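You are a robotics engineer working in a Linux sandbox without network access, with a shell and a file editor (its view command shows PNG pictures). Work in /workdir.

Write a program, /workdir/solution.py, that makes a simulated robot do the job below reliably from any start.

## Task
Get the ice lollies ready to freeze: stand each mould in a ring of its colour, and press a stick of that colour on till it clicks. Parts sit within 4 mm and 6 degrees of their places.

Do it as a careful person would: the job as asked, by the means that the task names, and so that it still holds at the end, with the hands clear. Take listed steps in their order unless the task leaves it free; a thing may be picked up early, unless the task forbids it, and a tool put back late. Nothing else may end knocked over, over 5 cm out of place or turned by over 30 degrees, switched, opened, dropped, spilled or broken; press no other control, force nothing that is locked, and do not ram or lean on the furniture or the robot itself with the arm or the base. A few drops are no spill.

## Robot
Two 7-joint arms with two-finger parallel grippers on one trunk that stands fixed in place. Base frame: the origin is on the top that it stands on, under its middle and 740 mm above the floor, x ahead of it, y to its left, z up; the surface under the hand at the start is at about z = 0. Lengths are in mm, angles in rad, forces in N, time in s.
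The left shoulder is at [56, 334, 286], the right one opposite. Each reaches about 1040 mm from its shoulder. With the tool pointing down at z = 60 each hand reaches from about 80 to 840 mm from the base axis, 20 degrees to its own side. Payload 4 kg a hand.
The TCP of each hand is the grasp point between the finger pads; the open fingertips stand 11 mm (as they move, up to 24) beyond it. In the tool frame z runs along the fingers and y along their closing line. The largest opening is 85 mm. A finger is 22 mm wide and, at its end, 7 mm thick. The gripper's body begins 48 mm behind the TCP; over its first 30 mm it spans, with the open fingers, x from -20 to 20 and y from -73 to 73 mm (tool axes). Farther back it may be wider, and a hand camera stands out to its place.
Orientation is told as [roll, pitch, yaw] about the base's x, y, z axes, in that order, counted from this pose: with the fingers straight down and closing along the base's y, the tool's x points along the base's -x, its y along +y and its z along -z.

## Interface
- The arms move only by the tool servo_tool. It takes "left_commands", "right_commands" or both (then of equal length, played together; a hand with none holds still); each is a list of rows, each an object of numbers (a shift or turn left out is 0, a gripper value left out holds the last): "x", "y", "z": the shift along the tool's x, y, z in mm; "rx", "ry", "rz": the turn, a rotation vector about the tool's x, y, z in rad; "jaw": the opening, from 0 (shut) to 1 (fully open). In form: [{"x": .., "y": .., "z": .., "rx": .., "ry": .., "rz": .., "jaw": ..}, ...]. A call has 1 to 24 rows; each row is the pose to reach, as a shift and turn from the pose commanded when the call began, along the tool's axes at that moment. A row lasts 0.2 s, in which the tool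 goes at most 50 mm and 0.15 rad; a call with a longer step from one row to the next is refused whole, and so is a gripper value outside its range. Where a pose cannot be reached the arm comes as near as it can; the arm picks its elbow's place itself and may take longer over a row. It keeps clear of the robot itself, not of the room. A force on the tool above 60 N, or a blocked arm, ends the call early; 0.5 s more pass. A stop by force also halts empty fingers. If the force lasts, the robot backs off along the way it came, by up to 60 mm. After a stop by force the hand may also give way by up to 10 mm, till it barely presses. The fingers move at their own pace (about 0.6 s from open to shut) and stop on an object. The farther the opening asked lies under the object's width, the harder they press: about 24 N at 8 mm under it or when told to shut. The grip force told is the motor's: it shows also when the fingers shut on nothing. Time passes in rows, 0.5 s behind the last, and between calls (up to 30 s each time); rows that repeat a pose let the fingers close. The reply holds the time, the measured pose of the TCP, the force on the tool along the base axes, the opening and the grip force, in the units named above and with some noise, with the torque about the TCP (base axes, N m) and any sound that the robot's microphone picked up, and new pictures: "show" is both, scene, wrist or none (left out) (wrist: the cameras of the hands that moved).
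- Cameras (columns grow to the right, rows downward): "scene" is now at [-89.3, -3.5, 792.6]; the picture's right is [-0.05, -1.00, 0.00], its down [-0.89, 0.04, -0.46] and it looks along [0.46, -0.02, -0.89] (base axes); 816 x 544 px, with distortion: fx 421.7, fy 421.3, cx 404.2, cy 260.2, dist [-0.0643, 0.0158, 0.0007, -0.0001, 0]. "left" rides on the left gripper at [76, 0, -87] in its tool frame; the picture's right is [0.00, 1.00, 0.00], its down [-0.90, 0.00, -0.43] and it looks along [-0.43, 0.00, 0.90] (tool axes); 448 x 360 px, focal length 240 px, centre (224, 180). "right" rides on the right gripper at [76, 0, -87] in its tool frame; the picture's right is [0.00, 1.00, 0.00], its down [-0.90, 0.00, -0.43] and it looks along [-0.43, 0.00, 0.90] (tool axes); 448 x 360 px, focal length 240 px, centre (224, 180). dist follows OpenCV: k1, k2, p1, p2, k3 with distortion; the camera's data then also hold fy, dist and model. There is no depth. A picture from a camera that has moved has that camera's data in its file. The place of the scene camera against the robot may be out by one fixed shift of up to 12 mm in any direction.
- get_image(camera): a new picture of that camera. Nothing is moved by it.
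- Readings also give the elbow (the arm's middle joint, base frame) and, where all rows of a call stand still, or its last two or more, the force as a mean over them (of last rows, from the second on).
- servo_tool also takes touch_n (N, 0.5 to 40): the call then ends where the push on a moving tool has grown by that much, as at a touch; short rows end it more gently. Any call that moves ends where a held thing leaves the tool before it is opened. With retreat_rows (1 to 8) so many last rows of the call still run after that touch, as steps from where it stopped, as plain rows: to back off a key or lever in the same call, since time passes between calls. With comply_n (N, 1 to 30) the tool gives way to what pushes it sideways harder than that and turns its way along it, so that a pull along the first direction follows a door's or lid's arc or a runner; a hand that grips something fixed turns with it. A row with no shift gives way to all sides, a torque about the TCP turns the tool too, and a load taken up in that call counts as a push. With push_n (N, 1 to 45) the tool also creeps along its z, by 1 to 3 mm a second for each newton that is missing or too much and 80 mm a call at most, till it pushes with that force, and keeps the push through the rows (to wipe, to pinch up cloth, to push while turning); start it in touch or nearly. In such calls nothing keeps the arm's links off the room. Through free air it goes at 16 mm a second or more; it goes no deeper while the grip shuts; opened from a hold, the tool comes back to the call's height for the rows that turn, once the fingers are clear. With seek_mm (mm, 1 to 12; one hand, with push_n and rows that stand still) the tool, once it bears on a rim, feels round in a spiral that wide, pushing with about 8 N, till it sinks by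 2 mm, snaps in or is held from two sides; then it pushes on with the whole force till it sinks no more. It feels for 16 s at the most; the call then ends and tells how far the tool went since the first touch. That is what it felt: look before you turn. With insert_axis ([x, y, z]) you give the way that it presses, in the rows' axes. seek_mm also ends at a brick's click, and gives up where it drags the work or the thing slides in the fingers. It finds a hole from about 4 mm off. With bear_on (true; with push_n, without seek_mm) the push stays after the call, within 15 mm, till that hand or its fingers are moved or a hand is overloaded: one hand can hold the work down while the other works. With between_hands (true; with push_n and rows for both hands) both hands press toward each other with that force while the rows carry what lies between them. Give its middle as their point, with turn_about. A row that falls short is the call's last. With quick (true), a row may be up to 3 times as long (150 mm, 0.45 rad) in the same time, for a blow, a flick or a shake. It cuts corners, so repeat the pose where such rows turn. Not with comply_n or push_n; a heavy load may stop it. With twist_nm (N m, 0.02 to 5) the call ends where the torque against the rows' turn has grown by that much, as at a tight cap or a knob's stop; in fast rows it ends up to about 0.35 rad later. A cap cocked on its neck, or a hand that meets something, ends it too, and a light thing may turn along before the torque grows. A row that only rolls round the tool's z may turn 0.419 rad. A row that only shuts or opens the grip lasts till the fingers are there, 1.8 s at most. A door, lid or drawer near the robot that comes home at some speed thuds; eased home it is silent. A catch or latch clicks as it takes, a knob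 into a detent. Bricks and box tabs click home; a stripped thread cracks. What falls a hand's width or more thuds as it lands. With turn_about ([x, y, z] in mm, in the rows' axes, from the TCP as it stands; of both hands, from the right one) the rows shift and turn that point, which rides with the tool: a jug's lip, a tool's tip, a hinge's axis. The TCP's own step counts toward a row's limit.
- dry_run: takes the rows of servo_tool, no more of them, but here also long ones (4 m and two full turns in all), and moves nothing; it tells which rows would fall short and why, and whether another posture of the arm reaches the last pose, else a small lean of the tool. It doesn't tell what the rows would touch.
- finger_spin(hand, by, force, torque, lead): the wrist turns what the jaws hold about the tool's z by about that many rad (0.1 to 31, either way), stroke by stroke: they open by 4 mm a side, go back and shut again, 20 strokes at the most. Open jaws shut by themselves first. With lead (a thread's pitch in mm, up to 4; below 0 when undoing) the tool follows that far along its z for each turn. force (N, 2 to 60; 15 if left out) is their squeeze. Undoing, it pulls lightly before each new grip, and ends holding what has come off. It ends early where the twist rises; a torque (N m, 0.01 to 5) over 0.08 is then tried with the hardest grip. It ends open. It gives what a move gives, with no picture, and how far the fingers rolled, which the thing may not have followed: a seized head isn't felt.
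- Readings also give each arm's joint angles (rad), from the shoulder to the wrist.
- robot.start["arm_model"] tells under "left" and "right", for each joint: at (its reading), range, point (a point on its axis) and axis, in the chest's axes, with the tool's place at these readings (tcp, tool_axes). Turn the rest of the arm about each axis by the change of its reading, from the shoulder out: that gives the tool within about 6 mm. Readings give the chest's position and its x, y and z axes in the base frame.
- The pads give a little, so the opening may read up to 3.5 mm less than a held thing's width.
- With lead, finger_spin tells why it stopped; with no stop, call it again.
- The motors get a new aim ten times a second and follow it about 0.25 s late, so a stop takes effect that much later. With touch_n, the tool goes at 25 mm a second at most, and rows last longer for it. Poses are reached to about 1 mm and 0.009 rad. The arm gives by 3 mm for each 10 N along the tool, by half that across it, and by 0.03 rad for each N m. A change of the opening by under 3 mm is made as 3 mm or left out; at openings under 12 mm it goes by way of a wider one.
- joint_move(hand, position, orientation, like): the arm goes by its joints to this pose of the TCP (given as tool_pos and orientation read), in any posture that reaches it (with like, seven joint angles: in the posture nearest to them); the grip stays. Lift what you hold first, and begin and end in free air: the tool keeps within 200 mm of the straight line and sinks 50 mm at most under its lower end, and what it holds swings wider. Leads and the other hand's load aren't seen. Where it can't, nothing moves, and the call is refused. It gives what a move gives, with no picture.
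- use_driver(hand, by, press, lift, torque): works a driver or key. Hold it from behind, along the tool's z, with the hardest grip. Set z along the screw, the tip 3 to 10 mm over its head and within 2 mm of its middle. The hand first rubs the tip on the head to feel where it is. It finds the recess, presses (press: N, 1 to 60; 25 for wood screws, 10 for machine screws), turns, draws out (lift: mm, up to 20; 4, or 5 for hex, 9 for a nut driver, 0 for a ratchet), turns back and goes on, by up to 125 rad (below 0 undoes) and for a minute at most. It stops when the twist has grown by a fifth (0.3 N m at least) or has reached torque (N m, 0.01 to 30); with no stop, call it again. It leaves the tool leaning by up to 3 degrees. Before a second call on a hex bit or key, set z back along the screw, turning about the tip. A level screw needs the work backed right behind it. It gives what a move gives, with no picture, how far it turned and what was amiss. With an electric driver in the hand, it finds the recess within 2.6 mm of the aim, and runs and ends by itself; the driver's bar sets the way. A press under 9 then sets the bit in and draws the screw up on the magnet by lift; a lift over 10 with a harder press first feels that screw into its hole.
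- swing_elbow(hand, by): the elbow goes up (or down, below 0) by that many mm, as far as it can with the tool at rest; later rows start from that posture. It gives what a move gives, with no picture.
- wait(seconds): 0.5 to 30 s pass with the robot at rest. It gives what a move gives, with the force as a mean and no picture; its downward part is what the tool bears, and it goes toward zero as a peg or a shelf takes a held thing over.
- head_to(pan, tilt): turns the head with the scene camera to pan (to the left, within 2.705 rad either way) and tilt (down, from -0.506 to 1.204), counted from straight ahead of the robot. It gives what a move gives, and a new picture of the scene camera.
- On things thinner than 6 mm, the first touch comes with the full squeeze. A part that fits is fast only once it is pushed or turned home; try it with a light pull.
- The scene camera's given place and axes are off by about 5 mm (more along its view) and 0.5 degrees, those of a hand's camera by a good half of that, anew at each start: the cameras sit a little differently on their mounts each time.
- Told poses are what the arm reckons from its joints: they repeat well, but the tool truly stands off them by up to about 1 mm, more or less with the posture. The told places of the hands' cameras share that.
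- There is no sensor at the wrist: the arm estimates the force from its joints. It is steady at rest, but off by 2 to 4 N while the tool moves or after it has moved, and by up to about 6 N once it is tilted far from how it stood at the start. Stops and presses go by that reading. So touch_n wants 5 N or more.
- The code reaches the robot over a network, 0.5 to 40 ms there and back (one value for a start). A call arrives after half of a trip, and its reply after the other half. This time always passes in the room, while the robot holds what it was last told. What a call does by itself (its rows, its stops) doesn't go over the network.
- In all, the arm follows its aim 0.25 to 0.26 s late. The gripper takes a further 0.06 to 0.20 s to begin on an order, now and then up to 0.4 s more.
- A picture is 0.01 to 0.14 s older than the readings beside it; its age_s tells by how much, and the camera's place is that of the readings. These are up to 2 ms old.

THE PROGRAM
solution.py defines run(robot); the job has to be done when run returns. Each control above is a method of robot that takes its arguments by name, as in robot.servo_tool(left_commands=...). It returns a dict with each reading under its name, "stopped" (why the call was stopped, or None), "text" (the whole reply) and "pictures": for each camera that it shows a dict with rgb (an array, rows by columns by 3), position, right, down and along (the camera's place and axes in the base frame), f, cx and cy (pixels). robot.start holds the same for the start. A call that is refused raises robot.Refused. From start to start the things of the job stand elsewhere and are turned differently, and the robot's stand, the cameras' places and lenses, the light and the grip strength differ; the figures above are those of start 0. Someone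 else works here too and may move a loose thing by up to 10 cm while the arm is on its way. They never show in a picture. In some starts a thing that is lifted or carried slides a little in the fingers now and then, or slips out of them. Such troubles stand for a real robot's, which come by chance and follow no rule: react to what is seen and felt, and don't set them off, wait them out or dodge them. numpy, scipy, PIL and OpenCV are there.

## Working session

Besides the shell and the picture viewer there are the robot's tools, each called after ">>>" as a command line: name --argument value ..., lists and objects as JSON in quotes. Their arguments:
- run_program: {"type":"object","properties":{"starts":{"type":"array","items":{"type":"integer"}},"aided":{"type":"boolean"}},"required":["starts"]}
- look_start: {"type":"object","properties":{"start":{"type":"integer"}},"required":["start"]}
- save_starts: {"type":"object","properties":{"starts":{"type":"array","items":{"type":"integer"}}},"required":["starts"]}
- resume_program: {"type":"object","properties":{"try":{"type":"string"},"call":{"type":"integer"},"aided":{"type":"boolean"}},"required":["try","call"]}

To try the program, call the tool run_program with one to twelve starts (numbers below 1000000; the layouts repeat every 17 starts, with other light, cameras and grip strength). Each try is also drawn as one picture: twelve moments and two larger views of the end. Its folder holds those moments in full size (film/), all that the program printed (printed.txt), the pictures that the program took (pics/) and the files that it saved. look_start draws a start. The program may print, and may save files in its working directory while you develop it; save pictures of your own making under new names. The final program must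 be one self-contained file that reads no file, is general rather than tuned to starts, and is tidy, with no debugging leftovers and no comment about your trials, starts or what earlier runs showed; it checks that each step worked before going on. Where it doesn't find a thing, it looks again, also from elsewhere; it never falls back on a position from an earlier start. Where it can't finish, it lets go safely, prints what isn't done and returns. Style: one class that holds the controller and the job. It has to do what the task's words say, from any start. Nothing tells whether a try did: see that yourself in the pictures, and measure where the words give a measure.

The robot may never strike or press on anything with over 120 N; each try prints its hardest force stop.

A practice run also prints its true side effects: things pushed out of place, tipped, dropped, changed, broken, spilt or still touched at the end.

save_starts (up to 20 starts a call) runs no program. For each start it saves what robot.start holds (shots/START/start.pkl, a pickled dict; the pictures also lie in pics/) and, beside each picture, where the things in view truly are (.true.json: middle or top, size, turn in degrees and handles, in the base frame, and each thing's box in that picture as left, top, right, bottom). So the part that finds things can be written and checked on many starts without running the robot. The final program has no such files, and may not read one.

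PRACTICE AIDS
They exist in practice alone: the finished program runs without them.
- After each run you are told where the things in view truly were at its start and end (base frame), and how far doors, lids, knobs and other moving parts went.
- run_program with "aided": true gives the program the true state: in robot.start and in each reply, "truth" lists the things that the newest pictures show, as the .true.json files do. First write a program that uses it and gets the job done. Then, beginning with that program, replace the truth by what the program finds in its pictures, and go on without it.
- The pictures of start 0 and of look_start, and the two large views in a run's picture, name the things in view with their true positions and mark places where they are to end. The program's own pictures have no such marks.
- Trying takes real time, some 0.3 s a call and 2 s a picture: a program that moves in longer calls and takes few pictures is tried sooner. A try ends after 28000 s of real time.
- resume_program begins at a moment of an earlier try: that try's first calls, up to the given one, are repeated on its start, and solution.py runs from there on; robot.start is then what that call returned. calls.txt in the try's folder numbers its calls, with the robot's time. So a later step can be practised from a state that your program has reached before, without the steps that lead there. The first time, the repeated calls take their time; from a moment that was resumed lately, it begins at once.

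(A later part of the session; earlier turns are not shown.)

```bash
cd /workdir && ls -la . src dev && wc -l src/* && cat src/00_head.py src/05_init.py src/10_geom.py
```

```text
.:
total 136
drwxr-xr-x  8 agent agent   4096 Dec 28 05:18 .
drwxr-xr-x 22 root  root    4096 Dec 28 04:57 ..
drwxr-xr-x  2 agent agent   4096 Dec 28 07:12 dev
drwxr-xr-x  2 agent agent   4096 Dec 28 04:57 pics
drwxr-xr-x 35 agent agent   4096 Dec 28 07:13 runs
drwxr-xr-x 79 agent agent   4096 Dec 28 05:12 shots
-rw-r--r--  1 agent agent 103230 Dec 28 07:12 solution.py
drwxr-xr-x  2 agent agent   4096 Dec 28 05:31 src
drwxr-xr-x  3 agent agent   4096 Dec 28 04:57 start0

dev:
total 192
drwxr-xr-x 2 agent agent  4096 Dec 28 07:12 .
drwxr-xr-x 8 agent agent  4096 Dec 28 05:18 ..
-rw-r--r-- 1 agent agent  2473 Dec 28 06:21 bench_detect.py
-rw-r--r-- 1 agent agent  2434 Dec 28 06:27 bench_grip.py
-rw-r--r-- 1 agent agent  1412 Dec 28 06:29 bench_ring.py
-rwxr-xr-x 1 agent agent   249 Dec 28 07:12 brief.sh
-rwxr-xr-x 1 agent agent   183 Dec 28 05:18 build.sh
-rw-r--r-- 1 agent agent  2153 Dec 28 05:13 colstat.py
-rw-r--r-- 1 agent agent 95048 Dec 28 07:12 core.py
-rw-r--r-- 1 agent agent   322 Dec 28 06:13 ed.py
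-rw-r--r-- 1 agent agent    93 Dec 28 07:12 end.py
-rw-r--r-- 1 agent agent  4485 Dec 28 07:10 fake.py
-rwxr-xr-x 1 agent agent   308 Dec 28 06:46 full.sh
-rw-r--r-- 1 agent agent  8182 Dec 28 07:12 harness.py
-rw-r--r-- 1 agent agent  1684 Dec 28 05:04 kin.py
-rw-r--r-- 1 agent agent  2274 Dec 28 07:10 mc.py
-rw-r--r-- 1 agent agent   621 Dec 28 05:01 mont.py
-rw-r--r-- 1 agent agent  1699 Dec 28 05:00 probe_lib.py
-rw-r--r-- 1 agent agent   987 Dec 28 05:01 rect.py
-rw-r--r-- 1 agent agent  3382 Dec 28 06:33 replay.py
-rw-r--r-- 1 agent agent  1043 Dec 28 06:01 slides.py
-rw-r--r-- 1 agent agent  3521 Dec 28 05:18 test_shots.py
-rw-r--r-- 1 agent agent  1568 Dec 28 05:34 why.py

src:
total 116
drwxr-xr-x 2 agent agent  4096 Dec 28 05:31 .
drwxr-xr-x 8 agent agent  4096 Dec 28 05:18 ..
-rw-r--r-- 1 agent agent  4190 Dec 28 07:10 00_head.py
-rw-r--r-- 1 agent agent   884 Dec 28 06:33 05_init.py
-rw-r--r-- 1 agent agent  3727 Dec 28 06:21 10_geom.py
-rw-r--r-- 1 agent agent 19581 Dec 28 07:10 20_vision.py
-rw-r--r-- 1 agent agent  7907 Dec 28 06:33 30_things.py
-rw-r--r-- 1 agent agent 10467 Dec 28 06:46 35_world.py
-rw-r--r-- 1 agent agent  7933 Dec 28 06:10 40_arm.py
-rw-r--r-- 1 agent agent 17135 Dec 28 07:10 50_plan.py
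-rw-r--r-- 1 agent agent  6897 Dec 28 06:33 60_move.py
-rw-r--r-- 1 agent agent 16327 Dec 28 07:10 70_job.py
   78 src/00_head.py
   18 src/05_init.py
   79 src/10_geom.py
  321 src/20_vision.py
  125 src/30_things.py
  195 src/35_world.py
  135 src/40_arm.py
  295 src/50_plan.py
  125 src/60_move.py
  363 src/70_job.py
 1734 total
"""Stand six ice-lolly moulds in the rings of their colours and click a stick onto each.

Lengths are in mm and angles in rad, in the robot's base frame. Moulds and sticks are solids
of revolution, told by a point p and an axis u. A mould's point is the middle of its mouth,
a stick's the middle of the underside of its lid, and u points up when they are in place.
A step that does not work raises RuntimeError; the job then looks again and plans anew.
"""
import contextlib
import heapq
import itertools
from types import SimpleNamespace

import cv2
import numpy as np
from scipy.spatial.transform import Rotation

UP = np.array([0.0, 0.0, 1.0])
TOOL_DOWN = np.diag([-1.0, 1.0, -1.0])
HANDS = ("left", "right")
OTHER = {"left": "right", "right": "left"}
KINDS = ("mould", "stick")
COLOURS = ("green", "purple", "orange")

# Solids are stacks of frusta: (from, to, radius at from, radius at to) along the axis.
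RIM, BODY, JUICE = (-8.0, 0.0, 19.5, 19.5), (-80.0, -8.0, 12.0, 16.3), (-78.0, -13.0, 11.0, 15.0)
BLADE, PLUG, LID = (-59.0, -7.0, 3.3, 3.3), (-7.0, 0.0, 12.6, 13.7), (0.0, 5.0, 22.0, 23.2)
HANDLE, HANDLE_END = (5.0, 31.0, 6.9, 6.9), (31.0, 36.3, 6.9, 5.2)
RING = (0.0, 0.0, 28.0, 28.0)
SOLID = {"mould": (RIM, BODY), "stick": (BLADE, PLUG, LID, HANDLE, HANDLE_END)}
# The parts whose colour shows: of any thing, and of one that stands upright on or in something.
COLOURED = {"mould": (RIM, JUICE), "stick": SOLID["stick"]}
COLOURED_TOP = {"mould": (RIM,), "stick": (PLUG, LID, HANDLE, HANDLE_END)}
LYING_SLOPE = {"mould": 0.104, "stick": 0.0}
# How things rest: kind, slope of the axis, height of the point over the table, over the stand and over
# the holder, and how unusual that is. A lying stick rests on its lid's edge, and on neither end or on one.
RESTS = (("stick", np.pi / 2, (None, 64.0, 68.0), -0.06),
         ("mould", np.pi / 2, (80.0, 85.0, 140.0), 0.0),
         ("stick", 0.0, (23.0, 73.0, 83.0), 0.0),
         ("stick", 0.32, (22.0, 72.0, 82.0), 0.04),
         ("stick", -0.48, (22.5, 72.5, 82.5), 0.04),
         ("mould", LYING_SLOPE["mould"], (20.2, 70.2, 80.2), 0.06),
         ("stick", -np.pi / 2, (37.0, None, 97.0), 0.08),
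         ("mould", -np.pi / 2, (0.01, None, None), 0.12))

RING_PLACES = np.array([(x, y) for y in (-35.0, 35.0) for x in (-70.0, 0.0, 70.0)])
STAND_SIZE = np.array([220.0, 144.0, 50.0])
SEAT_HEIGHT = 85.0
TABLE_MIDDLE, TABLE_SIZE = np.array([410.0, 0.0]), np.array([1000.0, 1400.0])
HOLDER_SIZE = np.array([200.0, 130.0, 60.0])
LEAFLET_WIDTH, LEAFLET_LENGTH, LEAFLET_LEAN = 420.0, 305.0, 0.52

# The parts that can be gripped. A thing held by its lower part has to be laid down and taken again.
UPPER_PART, LOWER_PART = {"mould": "rim", "stick": "handle"}, {"mould": "body", "stick": "blade"}
GRIP_WIDTH = {"rim": 39.0, "body": 30.0, "handle": 14.0, "blade": 7.0}
# For each part: the opening, how far behind the fingertips the axis crosses the pads, and a cost.
UPRIGHT_GRIPS = {"rim": ((58.0, 20.0, 0), (49.0, 20.0, 8)), "handle": ((36.0, 12.0, 0), (24.0, 8.0, 8))}
LYING_GRIPS = {"rim": ((58.0, 10.0, 0), (49.0, 8.0, 8)), "handle": UPRIGHT_GRIPS["handle"],
               "body": ((50.0, 8.0, 0), (40.0, 6.0, 8)), "blade": ((24.0, 9.0, 0), (16.0, 6.0, 8))}
# Costs of the angles, in degrees, between the fingers and the axis; below 0 the camera is on the low side.
UPRIGHT_TILTS = {0: 0, -15: 2, 15: 2, -30: 4, 30: 4, -45: 7, 45: 7}
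CROSSWISE_TILTS = {-85: 0, 85: 0, -110: 1, 110: 1, -65: 3, 65: 3, -135: 4, 135: 4}
LYING_TILTS = {"rim": {-45: 0, 45: 0, -30: 1, 30: 1, -60: 3, 60: 3, -75: 8, 75: 8, -90: 12, 90: 12},
               "handle": {-45: 0, -30: 1, -60: 4, 45: 7, 60: 8, -72: 8, 72: 11, -85: 12, 85: 14},
               "body": CROSSWISE_TILTS, "blade": CROSSWISE_TILTS}
REGRIP_COST = 26.0
SHOVE = 40.0
FULL_OPENING, RELEASE_OPENING = 85.0, 58.0

# The arms travel above everything on the table, and come straight down by LIFT to work.
TRAVEL_FLOOR, LIFT = 125.0, 150.0
# Clearances count in comfortable margins; this share of one is the least that is accepted.
TIGHT = 0.35

PLAN_ORIGIN, PLAN_STEP, PLAN_CELLS = np.array([-200.0, -900.0]), 5.0, (270, 360)


class LollyJob:
    """The controller and the job."""

    def __init__(self, robot):
        self.robot = robot
        self.state = robot.start
        self.arms = {hand: self.read_arm(hand) for hand in HANDS}
        self.head = np.array(robot.start["pictures"]["scene"]["position"], float)
        self.balance = {camera: self.table_chroma(picture["rgb"])
                        for camera, picture in robot.start["pictures"].items()}
        self.correction = {camera: np.zeros(6) for camera in self.balance}
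        self.cells = np.column_stack(self.grid(*map(np.arange, PLAN_CELLS))) * PLAN_STEP + PLAN_ORIGIN
        self.doubt = np.ones(len(self.cells))
        self.stand = self.ring_colours = self.holder = self.leaflet = self.wall = None
        self.covariances = {}
        self.things = []
        self.load = None
        self.clicks = 0
        self.rings_in_doubt = False
        self.random = np.random.default_rng(0)
    # ------------------------------------------------------------------ geometry

    @staticmethod
    def unit(v):
        return v / np.maximum(np.linalg.norm(v, axis=-1, keepdims=True), 1e-9)

    @staticmethod
    def turn(vector):
        """Rotation matrices of rotation vectors."""
        return Rotation.from_rotvec(vector).as_matrix()

    @staticmethod
    def grid(*values):
        """Every combination of the values, one array for each argument."""
        return [axis.ravel() for axis in np.meshgrid(*values, indexing="ij")]

    @staticmethod
    def heading(yaw, slope=0.0):
        yaw, slope = np.broadcast_arrays(yaw, slope)
        return np.stack([np.cos(yaw) * np.cos(slope), np.sin(yaw) * np.cos(slope), np.sin(slope)], -1)

    @staticmethod
    def depth_below(kind, u):
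        """How far a solid reaches below its point when its axis is u."""
        rise = np.asarray(u)[..., 2]
        flat = np.sqrt(np.maximum(1 - rise ** 2, 0))
        return np.max([part[2 + end] * flat - part[end] * rise for part in SOLID[kind] for end in (0, 1)], axis=0)

    @staticmethod
    def variances(*spreads):
        """The covariance of independent parameters."""
        return np.diag(np.square(np.hstack(spreads).astype(float)))

    @staticmethod
    def merge(old, old_covariance, new, new_covariance):
        """Join two estimates and their covariances; if they cannot both be right, the new one counts."""
        weight = np.linalg.inv(old_covariance + new_covariance)
        if (new - old) @ weight @ (new - old) > 14:
            return new, new_covariance
        return old + old_covariance @ weight @ (new - old), old_covariance @ weight @ new_covariance

    def ring_centres(self, stand):
        """The six rings of a stand at (x, y, yaw)."""
        local = np.column_stack([RING_PLACES, np.full(6, STAND_SIZE[2])])
        return local @ self.turn(stand[2] * UP).T + [stand[0], stand[1], 0]

    @staticmethod
    def is_over(place, size, points):
        """Which points lie over the footprint of a box that stands at (x, y, yaw)."""
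        x, y, cos, sin = points[..., 0] - place[0], points[..., 1] - place[1], np.cos(place[2]), np.sin(place[2])
        return (np.abs(x * cos + y * sin) < size[0] / 2) & (np.abs(y * cos - x * sin) < size[1] / 2)

    def box(self, place, size, margin=0.0):
        """Centre, axes and half sizes of a box that stands at (x, y, yaw)."""
        return np.array([place[0], place[1], size[2] / 2]), self.turn(place[2] * UP), size / 2 + margin

    def leaflet_box(self, margin=0.0):
        axes = self.turn(self.leaflet[2] * UP) @ self.turn([0, LEAFLET_LEAN, 0])
        half = np.array([50, LEAFLET_WIDTH / 2, LEAFLET_LENGTH / 2])
        return np.array([*self.leaflet[:2], 0]) + axes @ (half * [1, 0, 1]), axes, half + margin

    def furniture(self):
        """Place and size of the stand and the holder, as far as they have been found."""
        return [(place, size) for place, size in ((self.stand, STAND_SIZE), (self.holder, HOLDER_SIZE))
                if place is not None]

    def floor_under(self, points):
        """Height of what carries a thing at these points: table, stand or holder."""
        return np.max([size[2] * self.is_over(place, size, points) for place, size in self.furniture()], axis=0)

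    def on_table(self, points, margin):
        return (np.abs(points[..., :2] - TABLE_MIDDLE) < TABLE_SIZE / 2 - margin).all(-1) & (self.before_wall(points) > margin)

    def before_wall(self, points):
        """How far points lie on our side of the wall."""
        if self.wall is None:
            return np.full(points.shape[:-1], np.inf)
        return (self.wall[:2] - points[..., :2]) @ self.heading(self.wall[2])[:2]
```

```bash
cd /workdir && cat src/20_vision.py src/30_things.py
```

```text
    # ------------------------------------------------------------------ pictures

    @staticmethod
    def chroma(rgb):
        """Log ratios red/green and blue/green, which do not depend on the brightness."""
        level = np.log(rgb.astype(np.float32) + 8)
        return level[..., 0] - level[..., 1], level[..., 2] - level[..., 1]

    def table_chroma(self, rgb):
        """The commonest yellowish chroma of a picture: the table, as this camera renders it."""
        red, blue = self.chroma(cv2.blur(rgb, (3, 3)))
        usable = (rgb.max(2) > 90) & (rgb.max(2) < 252)
        counts, reds, blues = np.histogram2d(red[usable], blue[usable], (50, 50), ((-0.2, 0.3), (-0.7, -0.2)))
        i, j = np.unravel_index(cv2.GaussianBlur(counts, (0, 0), 1.5).argmax(), counts.shape)
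        return reds[i] + 0.005, blues[j] + 0.005

    def make_view(self, camera, picture):
        """A picture with its corrected camera and, per colour, a map of how much each pixel has it."""
        rgb = picture["rgb"]
        red, blue = self.chroma(rgb)
        red, blue = red - self.balance[camera][0], blue - self.balance[camera][1]
        maps = {"green": (-red - 0.1 * blue) / 0.38,
                "purple": np.minimum((red + 0.03) / 0.3, blue / 0.85),
                "orange": np.minimum((red - 0.1) / 0.3, (red - 0.6 * blue - 0.1) / 0.6),
                "wood": np.minimum(red, 0.36 - red + 0.5 * blue) / 0.12 * (blue < 0.3)}
        maps = {name: np.clip(value, 0, 1).astype(np.float32) for name, value in maps.items()}
        maps["coloured"] = np.max([maps[colour] for colour in COLOURS], axis=0)
        red, blue = cv2.blur(red, (3, 3)), cv2.blur(blue, (3, 3))
        glare = rgb.max(2) > 250
        table = (red > -0.12) & (red < 0.055) & (blue > -0.2) & (blue < np.where(glare, 0.27, 0.13))
        white = ~table & (blue > 0.13) & (red < 0.06) & (rgb.max(2) > 90)
        maps["white"] = (1 + white.astype(np.float32) - table) / 2
        axes = Rotation.from_matrix([picture["right"], picture["down"], picture["along"]]).as_matrix()
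        view = SimpleNamespace(
            camera=camera, fingers=self.finger_boxes(camera) if camera in HANDS else [],
            rgb=rgb.astype(np.float32), maps=maps, shape=rgb.shape[:2],
            told=(np.array(picture["position"], float), axes),
            focal=np.array([picture["f"], picture.get("fy", picture["f"])]),
            centre=np.array([picture["cx"], picture["cy"]]) - 0.5,
            lens=np.array(picture.get("dist", np.zeros(5)), float))
        self.mount(view, self.correction[camera])
        view.robot = self.robot_mask(view) & ((rgb.max(2) < 70) | ~table) & (maps["coloured"] < 0.4)
        return view

    def mount(self, view, correction):
        """Set a view's camera to its told place plus a shift and turn along its own axes."""
        position, axes = view.told
        view.eye = position + correction[:3] @ axes
        view.axes = self.turn(correction[3:]) @ axes

    @staticmethod
    def project(view, points):
        """Pixels of points; those behind the camera or far to its side land off the picture."""
        local = (points - view.eye) @ view.axes.T
        flat = np.clip(local[..., :2] / np.maximum(local[..., 2:], 1e-3), -3, 3)
        if view.lens.any():
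            k1, k2, p1, p2, k3 = view.lens
            x, y = flat[..., 0], flat[..., 1]
            r2 = np.minimum(x * x + y * y, 2.5)
            gain = 1 + r2 * (k1 + r2 * (k2 + r2 * k3))
            flat = np.stack([x * gain + 2 * p1 * x * y + p2 * (r2 + 2 * x * x),
                             y * gain + 2 * p2 * x * y + p1 * (r2 + 2 * y * y)], -1)
        return flat * view.focal + view.centre

    @staticmethod
    def scale(view, points):
        """Pixels per millimetre at points."""
        return view.focal[0] / np.linalg.norm(points - view.eye, axis=-1)

    @staticmethod
    def on_plane(view, pixels, height):
        """Where the rays of pixels meet a level plane; far away if they miss it."""
        flat = ((pixels - view.centre) / view.focal).reshape(-1, 1, 2)
        flat = cv2.undistortPoints(flat, np.eye(3), view.lens).reshape(-1, 2)
        rays = np.column_stack([flat, np.ones(len(flat))]) @ view.axes
        return view.eye + rays * (max(view.eye[2] - height, 1.0) / np.maximum(-rays[:, 2:], 1e-4))

    @staticmethod
    def sample(image, pixels, outside=0.0):
        """Interpolated values of an image at pixels."""
        count, width = pixels.size // 2, 512
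        padded = np.zeros((count + width - count % width, 2), np.float32)
        padded[:count] = pixels.reshape(-1, 2)
        values = cv2.remap(np.asarray(image, np.float32), padded.reshape(-1, width, 2), None, cv2.INTER_LINEAR,
                           borderMode=cv2.BORDER_CONSTANT, borderValue=(outside,) * 3)
        return values.reshape(len(padded), -1)[:count].reshape(pixels.shape[:-1] + image.shape[2:])

    def paint(self, view, mask, points):
        """Mark the convex hull of points in a mask."""
        points = points[(points - view.eye) @ view.axes[2] > 5]
        if len(points) > 2:
            hull = cv2.convexHull(np.round(self.project(view, points) * 8).astype(np.int32))
            cv2.fillConvexPoly(mask, hull, 1, shift=3)

    def paint_solid(self, view, mask, solid, p, u, margin):
        side = self.unit(np.cross(u, [0.31, 0.83, 0.47]))
        angles = np.linspace(0, 2 * np.pi, 20, endpoint=False)[:, None]
        circle = np.cos(angles) * side + np.sin(angles) * np.cross(u, side)
        for low, high, r_low, r_high in solid:
            self.paint(view, mask, np.vstack([p + (low - margin) * u + (r_low + margin) * circle,
                                              p + (high + margin) * u + (r_high + margin) * circle]))

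    def paint_box(self, view, mask, box):
        centre, axes, half = box
        corners = np.column_stack(self.grid(*[np.linspace(-1, 1, 5)] * 3))
        self.paint(view, mask, centre + (corners * half) @ axes.T)

    def robot_mask(self, view):
        """Where the robot may show in a view."""
        mask = np.zeros(view.shape, np.uint8)
        for centre, radius in zip(*self.robot_balls()):
            if (centre - view.eye) @ view.axes[2] > 0.7 * radius + 15:
                self.paint_solid(view, mask, ((-0.6 * radius, 0.6 * radius, radius, radius),), centre,
                                 self.unit(centre - view.eye), 5)
        return mask > 0

    # ------------------------------------------------------------------ outlines

    def outline(self, view, solid, p, u, spacing):
        """The outline of a solid in n poses: points, outward normals, and which are not inside it."""
        p, u = np.atleast_2d(p)[:, None], np.atleast_2d(u)[:, None]
        to_eye = view.eye - p
        height = (to_eye * u).sum(-1, keepdims=True)
        distance = np.maximum(np.linalg.norm(to_eye - height * u, axis=-1, keepdims=True), 1e-3)
        near = (to_eye - height * u) / distance
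        frame = np.concatenate([near, np.cross(u, near), u], 1)
        height, distance = height[:, 0], distance[:, 0]
        local, normals = [], []
        for low, high, r_low, r_high in solid:
            flare = (r_high - r_low) / (high - low) if high > low else 0.0
            graze = np.arccos(np.clip((r_low + flare * (height - low)) / distance, -1, 1))
            count = max(2, round(2.4 * r_high / spacing))
            arc = (2 * np.arange(count) + 1) / count - 1
            for s, r, faces in ((high, r_high, height > high), (low, r_low, height <= low)):
                angle = np.where(faces, np.pi + arc * (np.pi - graze), arc * graze)
                cos, sin, rise = np.cos(angle), np.sin(angle), s - height
                local.append(np.stack([r * cos, r * sin, np.full_like(cos, s)], -1))
                normals.append(np.stack([cos * rise, sin * rise, distance * cos - r], -1)
                               * np.where(rise < 0, -1, 1)[..., None])
            count = round((high - low) / spacing)
            s = np.tile(low + (high - low) * (np.arange(count) + 0.5) / max(count, 1), 2)
            angle, r = graze * np.repeat([1, -1], count), r_low + flare * (s - low)
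            cos, sin = np.cos(angle), np.sin(angle)
            local.append(np.stack([r * cos, r * sin, s + 0 * cos], -1))
            normals.append(np.stack([cos, sin, np.full_like(cos, -flare)], -1))
        local, normals = np.concatenate(local, 1), self.unit(np.concatenate(normals, 1))
        outer = np.ones(local.shape[:2], bool)
        if len(solid) > 1:
            x, y, z = np.moveaxis(local + 2.5 * normals, -1, 0)
            x, z = x - distance, z - height + 1e-6
            closest = height - z * distance * x / (x * x + y * y + 1e-9)
            for low, high, r_low, r_high in solid:
                s = np.clip(closest, low, high)
                share, r = (s - height) / z, r_low + (r_high - r_low) * (s - low) / (high - low)
                outer &= (distance + share * x) ** 2 + (share * y) ** 2 > r * r
        return p + local @ frame, normals @ frame, outer

    def in_front(self, view, points):
        """Which points are not hidden by the stand, the holder or the fingers before the camera."""
        clear = np.ones(points.shape[:-1], bool)
        for centre, axes, half in view.fingers + [self.box(*piece, -1.5) for piece in self.furniture()]:
            eye, ray = (view.eye - centre) @ axes, (points - view.eye) @ axes + 1e-9
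            middle, extent = -eye / ray, np.abs(half / ray)
            clear &= (middle - extent).max(-1) > np.minimum((middle + extent).min(-1), 1.0)
        return clear

    def flanks(self, view, points, normals):
        """The pixels just inside and just outside of outline points."""
        pixel = 1 / self.scale(view, points)[..., None]
        return self.project(view, points - 2.2 * normals), self.project(view, points + (1.8 + 0.8 * pixel) * normals)

    def in_sight(self, view, colour, points, inside, outside):
        """Which outline points can show an edge: not hidden, and not before something of the same colour."""
        return (self.in_front(view, points) * (1 - self.sample(view.hidden[colour], inside, 1.0))
                * (1 - self.sample(view.backdrop[colour], outside, 1.0)))

    def contrast(self, view, colour, solid, p, u, spacing=3.0):
        """For n poses: how well the colour fills the outline and stops at it, and the share in sight."""
        points, normals, outer = self.outline(view, solid, p, u, spacing)
        inside, outside = self.flanks(view, points, normals)
        sight = outer * self.in_sight(view, colour, points, inside, outside)
        step = self.sample(view.maps[colour], inside) - self.sample(view.maps[colour], outside)
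        step = (0.75 * np.clip(step / 0.4, -1, 1) + 0.25 * step) * sight
        return step.sum(1) / (sight.sum(1) + 0.06 * outer.sum(1)), sight.sum(1) / outer.sum(1)

    def find_edges(self, view, colour, pixels, normals, reach):
        """How far along its normal from each pixel the colour ends, and how clearly."""
        offsets = np.arange(-reach - 1.5, reach + 1.51, 0.5)
        profile = self.sample(view.maps[colour], pixels[:, None] + offsets[:, None] * normals[:, None], np.nan)
        drop = np.nan_to_num(profile[:, :-6] - profile[:, 6:])
        offsets = offsets[3:-3]
        best = (np.minimum(drop, 0.3 + drop / 2) * (1 - 0.35 * (offsets / reach) ** 2)).argmax(1)
        across = offsets[best][:, None] + np.linspace(-2, 2, 9)
        rgb = self.sample(view.rgb, pixels[:, None] + across[..., None] * normals[:, None])
        change = rgb[:, :1] - rgb[:, -1:]
        share = np.clip(((rgb - rgb[:, -1:]) * change).sum(-1) / ((change ** 2).sum(-1) + 1), 0, 1)
        return across[:, 0] + 0.5 * (share.sum(1) - 0.5), drop[np.arange(len(best)), best]

    def fit(self, outlines, start, covariance, reach):
        """Move parameters from an uncertain start until their outlines lie on colour edges.

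        outlines(parameters) lists (view, colour, points, normals, usable), one entry a view. Each view
        may also shift and swell its edges a little. Returns the parameters, their new covariance and
        the share of the usable points that an edge supports.
        """
        basis, count = np.linalg.cholesky(covariance), len(start)
        x = np.zeros(count + 3 * len(outlines(start)))
        for search in (reach, reach, reach / 2, reach / 4, 0):
            values, rows = start + basis @ x[:count], []
            nudged = [[self.project(view, points) for view, _, points, _, _ in outlines(values + 0.01 * column)]
                      for column in basis.T]
            for k, (view, colour, points, normals, usable) in enumerate(outlines(values)):
                pixels, scale = self.project(view, points), self.scale(view, points.mean(0))
                normals = self.unit(self.project(view, points + 0.5 * normals) - pixels)
                noise, own = np.hypot(0.6, 0.5 * scale), slice(count + 3 * k, count + 3 * k + 3)
                rates = np.zeros((len(points), len(x)))
                rates[:, :count] = np.column_stack([((moved[k] - pixels) * normals).sum(1) / 0.01 for moved in nudged])
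                rates[:, own] = noise * np.column_stack([1.3 * normals, np.full(len(points), 0.4)])
                pixels = pixels + (rates[:, own] @ x[own])[:, None] * normals
                width = np.ceil(max(2.5 * noise, search * scale))
                error, clarity = self.find_edges(view, colour, pixels, normals, width)
                weight = usable * np.clip((clarity - 0.12) / 0.2, 0, 1)
                rows.append((rates / noise, error / noise, np.full(len(error), width / noise), usable, weight,
                             weight / max(weight.sum() / 40, 1)))
            rates, errors, widths, usable, weights, shares = map(np.concatenate, zip(*rows))
            step = np.zeros(len(x))
            for softness in (1.0, 0.5, 0.25, 0.25):
                trust = shares / (1 + ((errors - rates @ step) / np.maximum(softness * widths, 1.5)) ** 2) ** 2
                information = rates.T @ (trust[:, None] * rates) + np.eye(len(x))
                step = np.linalg.solve(information, rates.T @ (trust * errors) - x)
            x = x + step
        support = (weights * (np.abs(errors - rates @ step) < 1.5)).sum() / (usable.sum() + 3)
        return start + basis @ x[:count], basis @ np.linalg.inv(information)[:count, :count] @ basis.T, support

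    def solid_outline(self, view, colour, solid, p, u):
        """The entry for fit of a solid in a view."""
        points, normals, outer = (part[0] for part in self.outline(view, solid, p, self.unit(u), 2.0))
        usable = outer * self.in_sight(view, colour, points, *self.flanks(view, points, normals))
        return view, colour, points, normals, usable

    def stand_outline(self, view, stand):
        """The entry for fit of the stand's rings in a view."""
        points, normals, _ = self.outline(view, (RING,), self.ring_centres(stand), np.tile(UP, (6, 1)), 3.5)
        points, normals = points.reshape(-1, 3), normals.reshape(-1, 3)
        return view, "coloured", points, normals, 1 - self.sample(view.covered, self.project(view, points), 1.0)

    def holder_outline(self, view, holder):
        """The entry for fit of those edges of the holder's top that are turned away from the camera."""
        centre, axes, half = self.box(holder, HOLDER_SIZE)
        side, along = self.grid(np.arange(4) * np.pi / 2, np.linspace(-0.9, 0.9, 25))
        normals = self.heading(side)
        points = centre + ((normals + along[:, None] * np.cross(UP, normals) + UP) * half) @ axes.T
        normals = normals @ axes.T
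        free = 1 - self.sample(view.covered | (view.maps["coloured"] > 0.5), self.project(view, points), 1.0)
        return view, "wood", points, normals, free * (((points - view.eye) * normals).sum(1) > 0)

    # ------------------------------------------------------------------ furniture

    def plan_view(self, view, name, height):
        """A map of a view laid on a level plane, from -1 to 1; 0 where the view does not show the plane."""
        pixels = self.project(view, np.column_stack([self.cells, np.full(len(self.cells), height)]))
        return self.sample((2 * view.maps[name] - 1) * ~view.robot, pixels).reshape(PLAN_CELLS)

    def match(self, plan, pattern, radius, yaws):
        """The (x, y, yaw) at which pattern(x, y) agrees best with a plan view, and how well (up to 1)."""
        span = np.arange(-radius, radius + 1, PLAN_STEP)
        x, y = np.meshgrid(span, span, indexing="ij")

        def best_at(yaw):
            kernel = pattern(x * np.cos(yaw) + y * np.sin(yaw), y * np.cos(yaw) - x * np.sin(yaw))
            kernel = (kernel / np.abs(kernel).sum()).astype(np.float32)
            _, score, _, (j, i) = cv2.minMaxLoc(cv2.filter2D(plan, -1, kernel, borderType=cv2.BORDER_CONSTANT))
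            return score, *(PLAN_ORIGIN + PLAN_STEP * np.array([i, j])), yaw

        rough = max(map(best_at, yaws))[3]
        score, *place = max(map(best_at, rough + (yaws[1] - yaws[0]) * np.linspace(-0.75, 0.75, 7)))
        return np.array(place), score

    def find_leaflet(self, view):
        """Find the middle of the leaflet's lower edge and the wall behind it; each yaw points away from us."""
        def foot(x, y):
            beside = (np.abs(y) > LEAFLET_WIDTH / 2 + 15) & (np.abs(y) < LEAFLET_WIDTH / 2 + 55)
            return ((np.abs(y) < LEAFLET_WIDTH / 2) * (np.abs(x) < 30) * np.sign(x)
                    - 3.0 * beside * (x > -10) * (x < 30))

        def edge(x, y):
            return (np.abs(y) < 650) * (np.abs(x) < 30) * np.sign(x)

        plan = self.plan_view(view, "white", 0.0)
        leaflet, score = self.match(plan, foot, 270, np.arange(0, 2 * np.pi, 0.06))
        if score > 0.4:
            self.leaflet = leaflet
            behind = ((self.cells - leaflet[:2]) @ self.heading(leaflet[2])[:2] > 60).reshape(PLAN_CELLS)
            wall, score = self.match(plan * behind, edge, 660, leaflet[2] + np.arange(-0.3, 0.31, 0.04))
            self.wall = wall if score > 0.1 else leaflet + 195 * np.append(self.heading(leaflet[2])[:2], 0)

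    def find_holder(self, view):
        """Where the holder is, looked for anywhere in a view, or None."""
        def top(x, y):
            outside = np.maximum(np.abs(x) - HOLDER_SIZE[0] / 2, np.abs(y) - HOLDER_SIZE[1] / 2)
            return np.where(outside < 0, np.where(outside > -20, 1.0, 0.3), -1.0 * (outside < 20))

        holder, score = self.match(self.plan_view(view, "wood", HOLDER_SIZE[2]), top, 150, np.arange(0, np.pi, 0.08))
        return holder if score > 0.45 else None

    def find_stand(self, view):
        """Where the stand is, looked for anywhere in a view, or None."""
        def rings(x, y):
            radius = np.min([np.hypot(x - a, y - b) for a, b in RING_PLACES], axis=0)
            return 1.3 * (radius > 18) * (radius < 27) - 1.0 * (radius > 29) * (radius < 37)

        plan = self.plan_view(view, "coloured", STAND_SIZE[2])
        stand, score = self.match(plan, rings, 125, np.arange(0, np.pi, 0.06))
        if self.stand is not None:
            stand[2] += np.pi * round((self.stand[2] - stand[2]) / np.pi)
        return stand if score > 0.3 else None

    def read_ring_colours(self, view):
        band = self.ring_centres(self.stand)[:, None] + 23 * self.heading(np.arange(24) * np.pi / 12)
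        votes = [self.sample(view.maps[colour], self.project(view, band)).sum(1) for colour in COLOURS]
        self.ring_colours = np.array(COLOURS)[np.argmax(votes, axis=0)]

    # ------------------------------------------------------------------ moulds and sticks

    def mark_known(self, view, but=()):
        """Mask what cannot be a loose thing: the robot, the leaflet, the rings and what is in them or in hand."""
        masks = {name: np.zeros(view.shape, np.uint8) for name in (*COLOURS, "leaflet")}
        slack = 4.0 if view.camera == "scene" else 2.0
        for thing in self.things:
            if not self.is_loose(thing) and not any(thing is other for other in but):
                self.paint_solid(view, masks[thing.colour], SOLID[thing.kind], thing.p, thing.u, slack)
        view.covered = np.any(list(masks.values()), axis=0) | view.robot
        if self.leaflet is not None:
            self.paint_box(view, masks["leaflet"], self.leaflet_box())
        for centre, colour in zip(self.ring_centres(self.stand), self.ring_colours):
            self.paint_solid(view, masks[colour], (RING,), centre, UP, slack)
        view.hidden, view.backdrop, view.unexplained = {}, {}, {}
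        for colour in COLOURS:
            shows, known = view.maps[colour], masks[colour] > 0
            view.hidden[colour] = ((view.covered | (view.maps["coloured"] > 0.6)) & (shows < 0.3)).astype(np.float32)
            view.backdrop[colour] = (known | (masks["leaflet"] * shows > 0.3)).astype(np.float32)
            view.unexplained[colour] = (shows > 0.55) & ~known & ~view.covered & (masks["leaflet"] == 0)

    @staticmethod
    def coloured_parts(kind, u):
        return (COLOURED_TOP if u[2] > 0.95 else COLOURED)[kind]

    def freedom(self, u, leaning):
        """How far a resting thing's point and axis may be from a guess, as a covariance."""
        if leaning:
            return self.variances([8.0] * 3, [0.25] * 3)
        level = np.cross(UP, u)
        swing, rock = np.append(np.zeros(3), 0.2 * level), np.append(np.zeros(3), 0.03 * np.cross(u, level))
        return self.variances(8.0, 8.0, 0.3, [0.004] * 3) + np.outer(swing, swing) + np.outer(rock, rock)

    def fit_solid(self, view, colour, solid, p, u, covariance, reach):
        """The point, axis, covariance, quality and share in sight of a solid that is fitted to a view."""
        pose, covariance, support = self.fit(lambda x: [self.solid_outline(view, colour, solid, x[:3], x[3:])],
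                                             np.append(p, u), covariance, reach)
        p, u = pose[:3], self.unit(pose[3:])
        step, sight = self.contrast(view, colour, solid, p, u)
        return SimpleNamespace(p=p, u=u, covariance=covariance, quality=(support + step[0]) / 2, sight=sight[0],
                               view=view, grain=1 / self.scale(view, p))

    def refit(self, view, thing, reach=8.0):
        """A copy of a resting thing, fitted to a view."""
        fitted = self.fit_solid(view, thing.colour, self.coloured_parts(thing.kind, thing.u), thing.p, thing.u,
                                self.freedom(thing.u, thing.leaning), reach)
        return SimpleNamespace(**vars(fitted), kind=thing.kind, colour=thing.colour, leaning=thing.leaning)

    def update(self, thing, fitted):
        """Join what was known of a thing with a new fit of it."""
        old = thing.covariance + self.variances([0.4] * 3, [0.004] * 3)
        pose, covariance = self.merge(np.append(thing.p, thing.u), old, np.append(fitted.p, fitted.u), fitted.covariance)
        vars(thing).update(vars(fitted), p=pose[:3], u=self.unit(pose[3:]), covariance=covariance,
                           grain=min(thing.grain, fitted.grain))

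    def silhouette(self, view, thing, margin):
        mask = np.zeros(view.shape, np.uint8)
        self.paint_solid(view, mask, SOLID[thing.kind], thing.p, thing.u, margin)
        return mask > 0

    def merit(self, view, thing, blob):
        """How good an account a fitted thing gives of a blob of colour."""
        shape = self.silhouette(view, thing, -0.5 * thing.grain) & (view.hidden[thing.colour] == 0)
        filled = np.minimum(view.maps[thing.colour][shape] / 0.25, 1).sum() / (shape.sum() + 1)
        return thing.quality * min(thing.sight / 0.75, 1) + 0.3 * shape[blob].mean() + 0.25 * filled

    def guess(self, view, colour, blob):
        """The resting mould or stick that best explains a blob of colour, or None."""
        pixels = np.argwhere(blob)[:, ::-1].astype(float)
        middle = self.on_plane(view, pixels.mean(0), 30.0)[0]
        scale = self.scale(view, middle)
        if len(pixels) < 130 * scale ** 2 or self.unit(view.eye - middle)[2] < 0.55 or not self.on_table(middle, -60):
            return None
        hull = cv2.fillConvexPoly(np.zeros(view.shape, np.uint8), cv2.convexHull(pixels.astype(np.int32)), 1)
        thick = cv2.distanceTransform(blob.astype(np.uint8), cv2.DIST_L2, 3) > min(3.5 * scale, 6.0) - 0.5
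        seeds = {"mould": np.argwhere(hull)[:, ::-1], "stick": np.argwhere(thick if thick.any() else blob)[:, ::-1]}
        guesses = []
        for kind, slope, heights, unusual in RESTS:
            if not self.at_large(kind, colour):
                continue
            axes = self.heading(np.arange(40 if abs(slope) < 1.5 else 1) * np.pi / 20, slope)
            spacing = max(3.5 if len(axes) > 1 else 2.0, np.sqrt(len(seeds[kind]) * len(axes) / 4000) / scale)
            for floor, height in zip((0.0, STAND_SIZE[2], HOLDER_SIZE[2]), heights):
                places = self.on_plane(view, seeds[kind].astype(float), height or 0.0)
                places = places[np.unique(np.round(places[:, :2] / spacing), axis=0, return_index=True)[1]]
                places = places[self.floor_under(places) == floor]
                if height is None or not len(places):
                    continue
                p, u = np.repeat(places, len(axes), 0), np.tile(axes, (len(places), 1))
                step, sight = self.contrast(view, colour, self.coloured_parts(kind, u[0]), p, u, 6.0)
                best = (step * np.minimum(sight / 0.6, 1)).argmax()
                if step[best] > 0.25:
                    rough = SimpleNamespace(kind=kind, colour=colour, p=p[best], u=u[best], leaning=False)
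                    thing = self.refit(view, rough, 6.0)
                    guesses.append((self.merit(view, thing, blob) - unusual - 0.06 * (floor > 0), thing))
        guesses.sort(key=lambda guess: -guess[0])
        if guesses and guesses[0][1].quality < 0.8 and scale > 0.7:
            for _, rough in guesses[:3]:
                thing = self.refit(view, SimpleNamespace(**{**vars(rough), "leaning": True}))
                guesses.append((self.merit(view, thing, blob) - 0.15, thing))
        best = max(guesses, key=lambda guess: guess[0], default=(0, None))[1]
        return best if best and best.quality * min(best.sight / 0.75, 1) > 0.68 else None

    def explain(self, view, thing):
        view.unexplained[thing.colour] &= ~self.silhouette(view, thing, 3.0)

    def detect(self, view):
        """The moulds and sticks that account for the colour still unexplained in a view."""
        found = []
        for colour in COLOURS:
            untried = np.ones(view.shape, bool)
            for _ in range(3):
                pending = (view.unexplained[colour] & untried).astype(np.uint8)
                joined = cv2.morphologyEx(pending, cv2.MORPH_CLOSE, np.ones((3, 3)))
                _, labels, stats, _ = cv2.connectedComponentsWithStats(joined)
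                for label in np.flatnonzero(stats[:, cv2.CC_STAT_AREA] > 25)[1:]:
                    blob = (labels == label) & view.unexplained[colour]
                    thing = self.guess(view, colour, blob) if blob.sum() > 20 else None
                    if thing is None or any(np.linalg.norm(thing.p - other.p) < 20 for other in found):
                        untried &= ~blob
                    else:
                        self.explain(view, thing)
                        found.append(thing)
        return found
```

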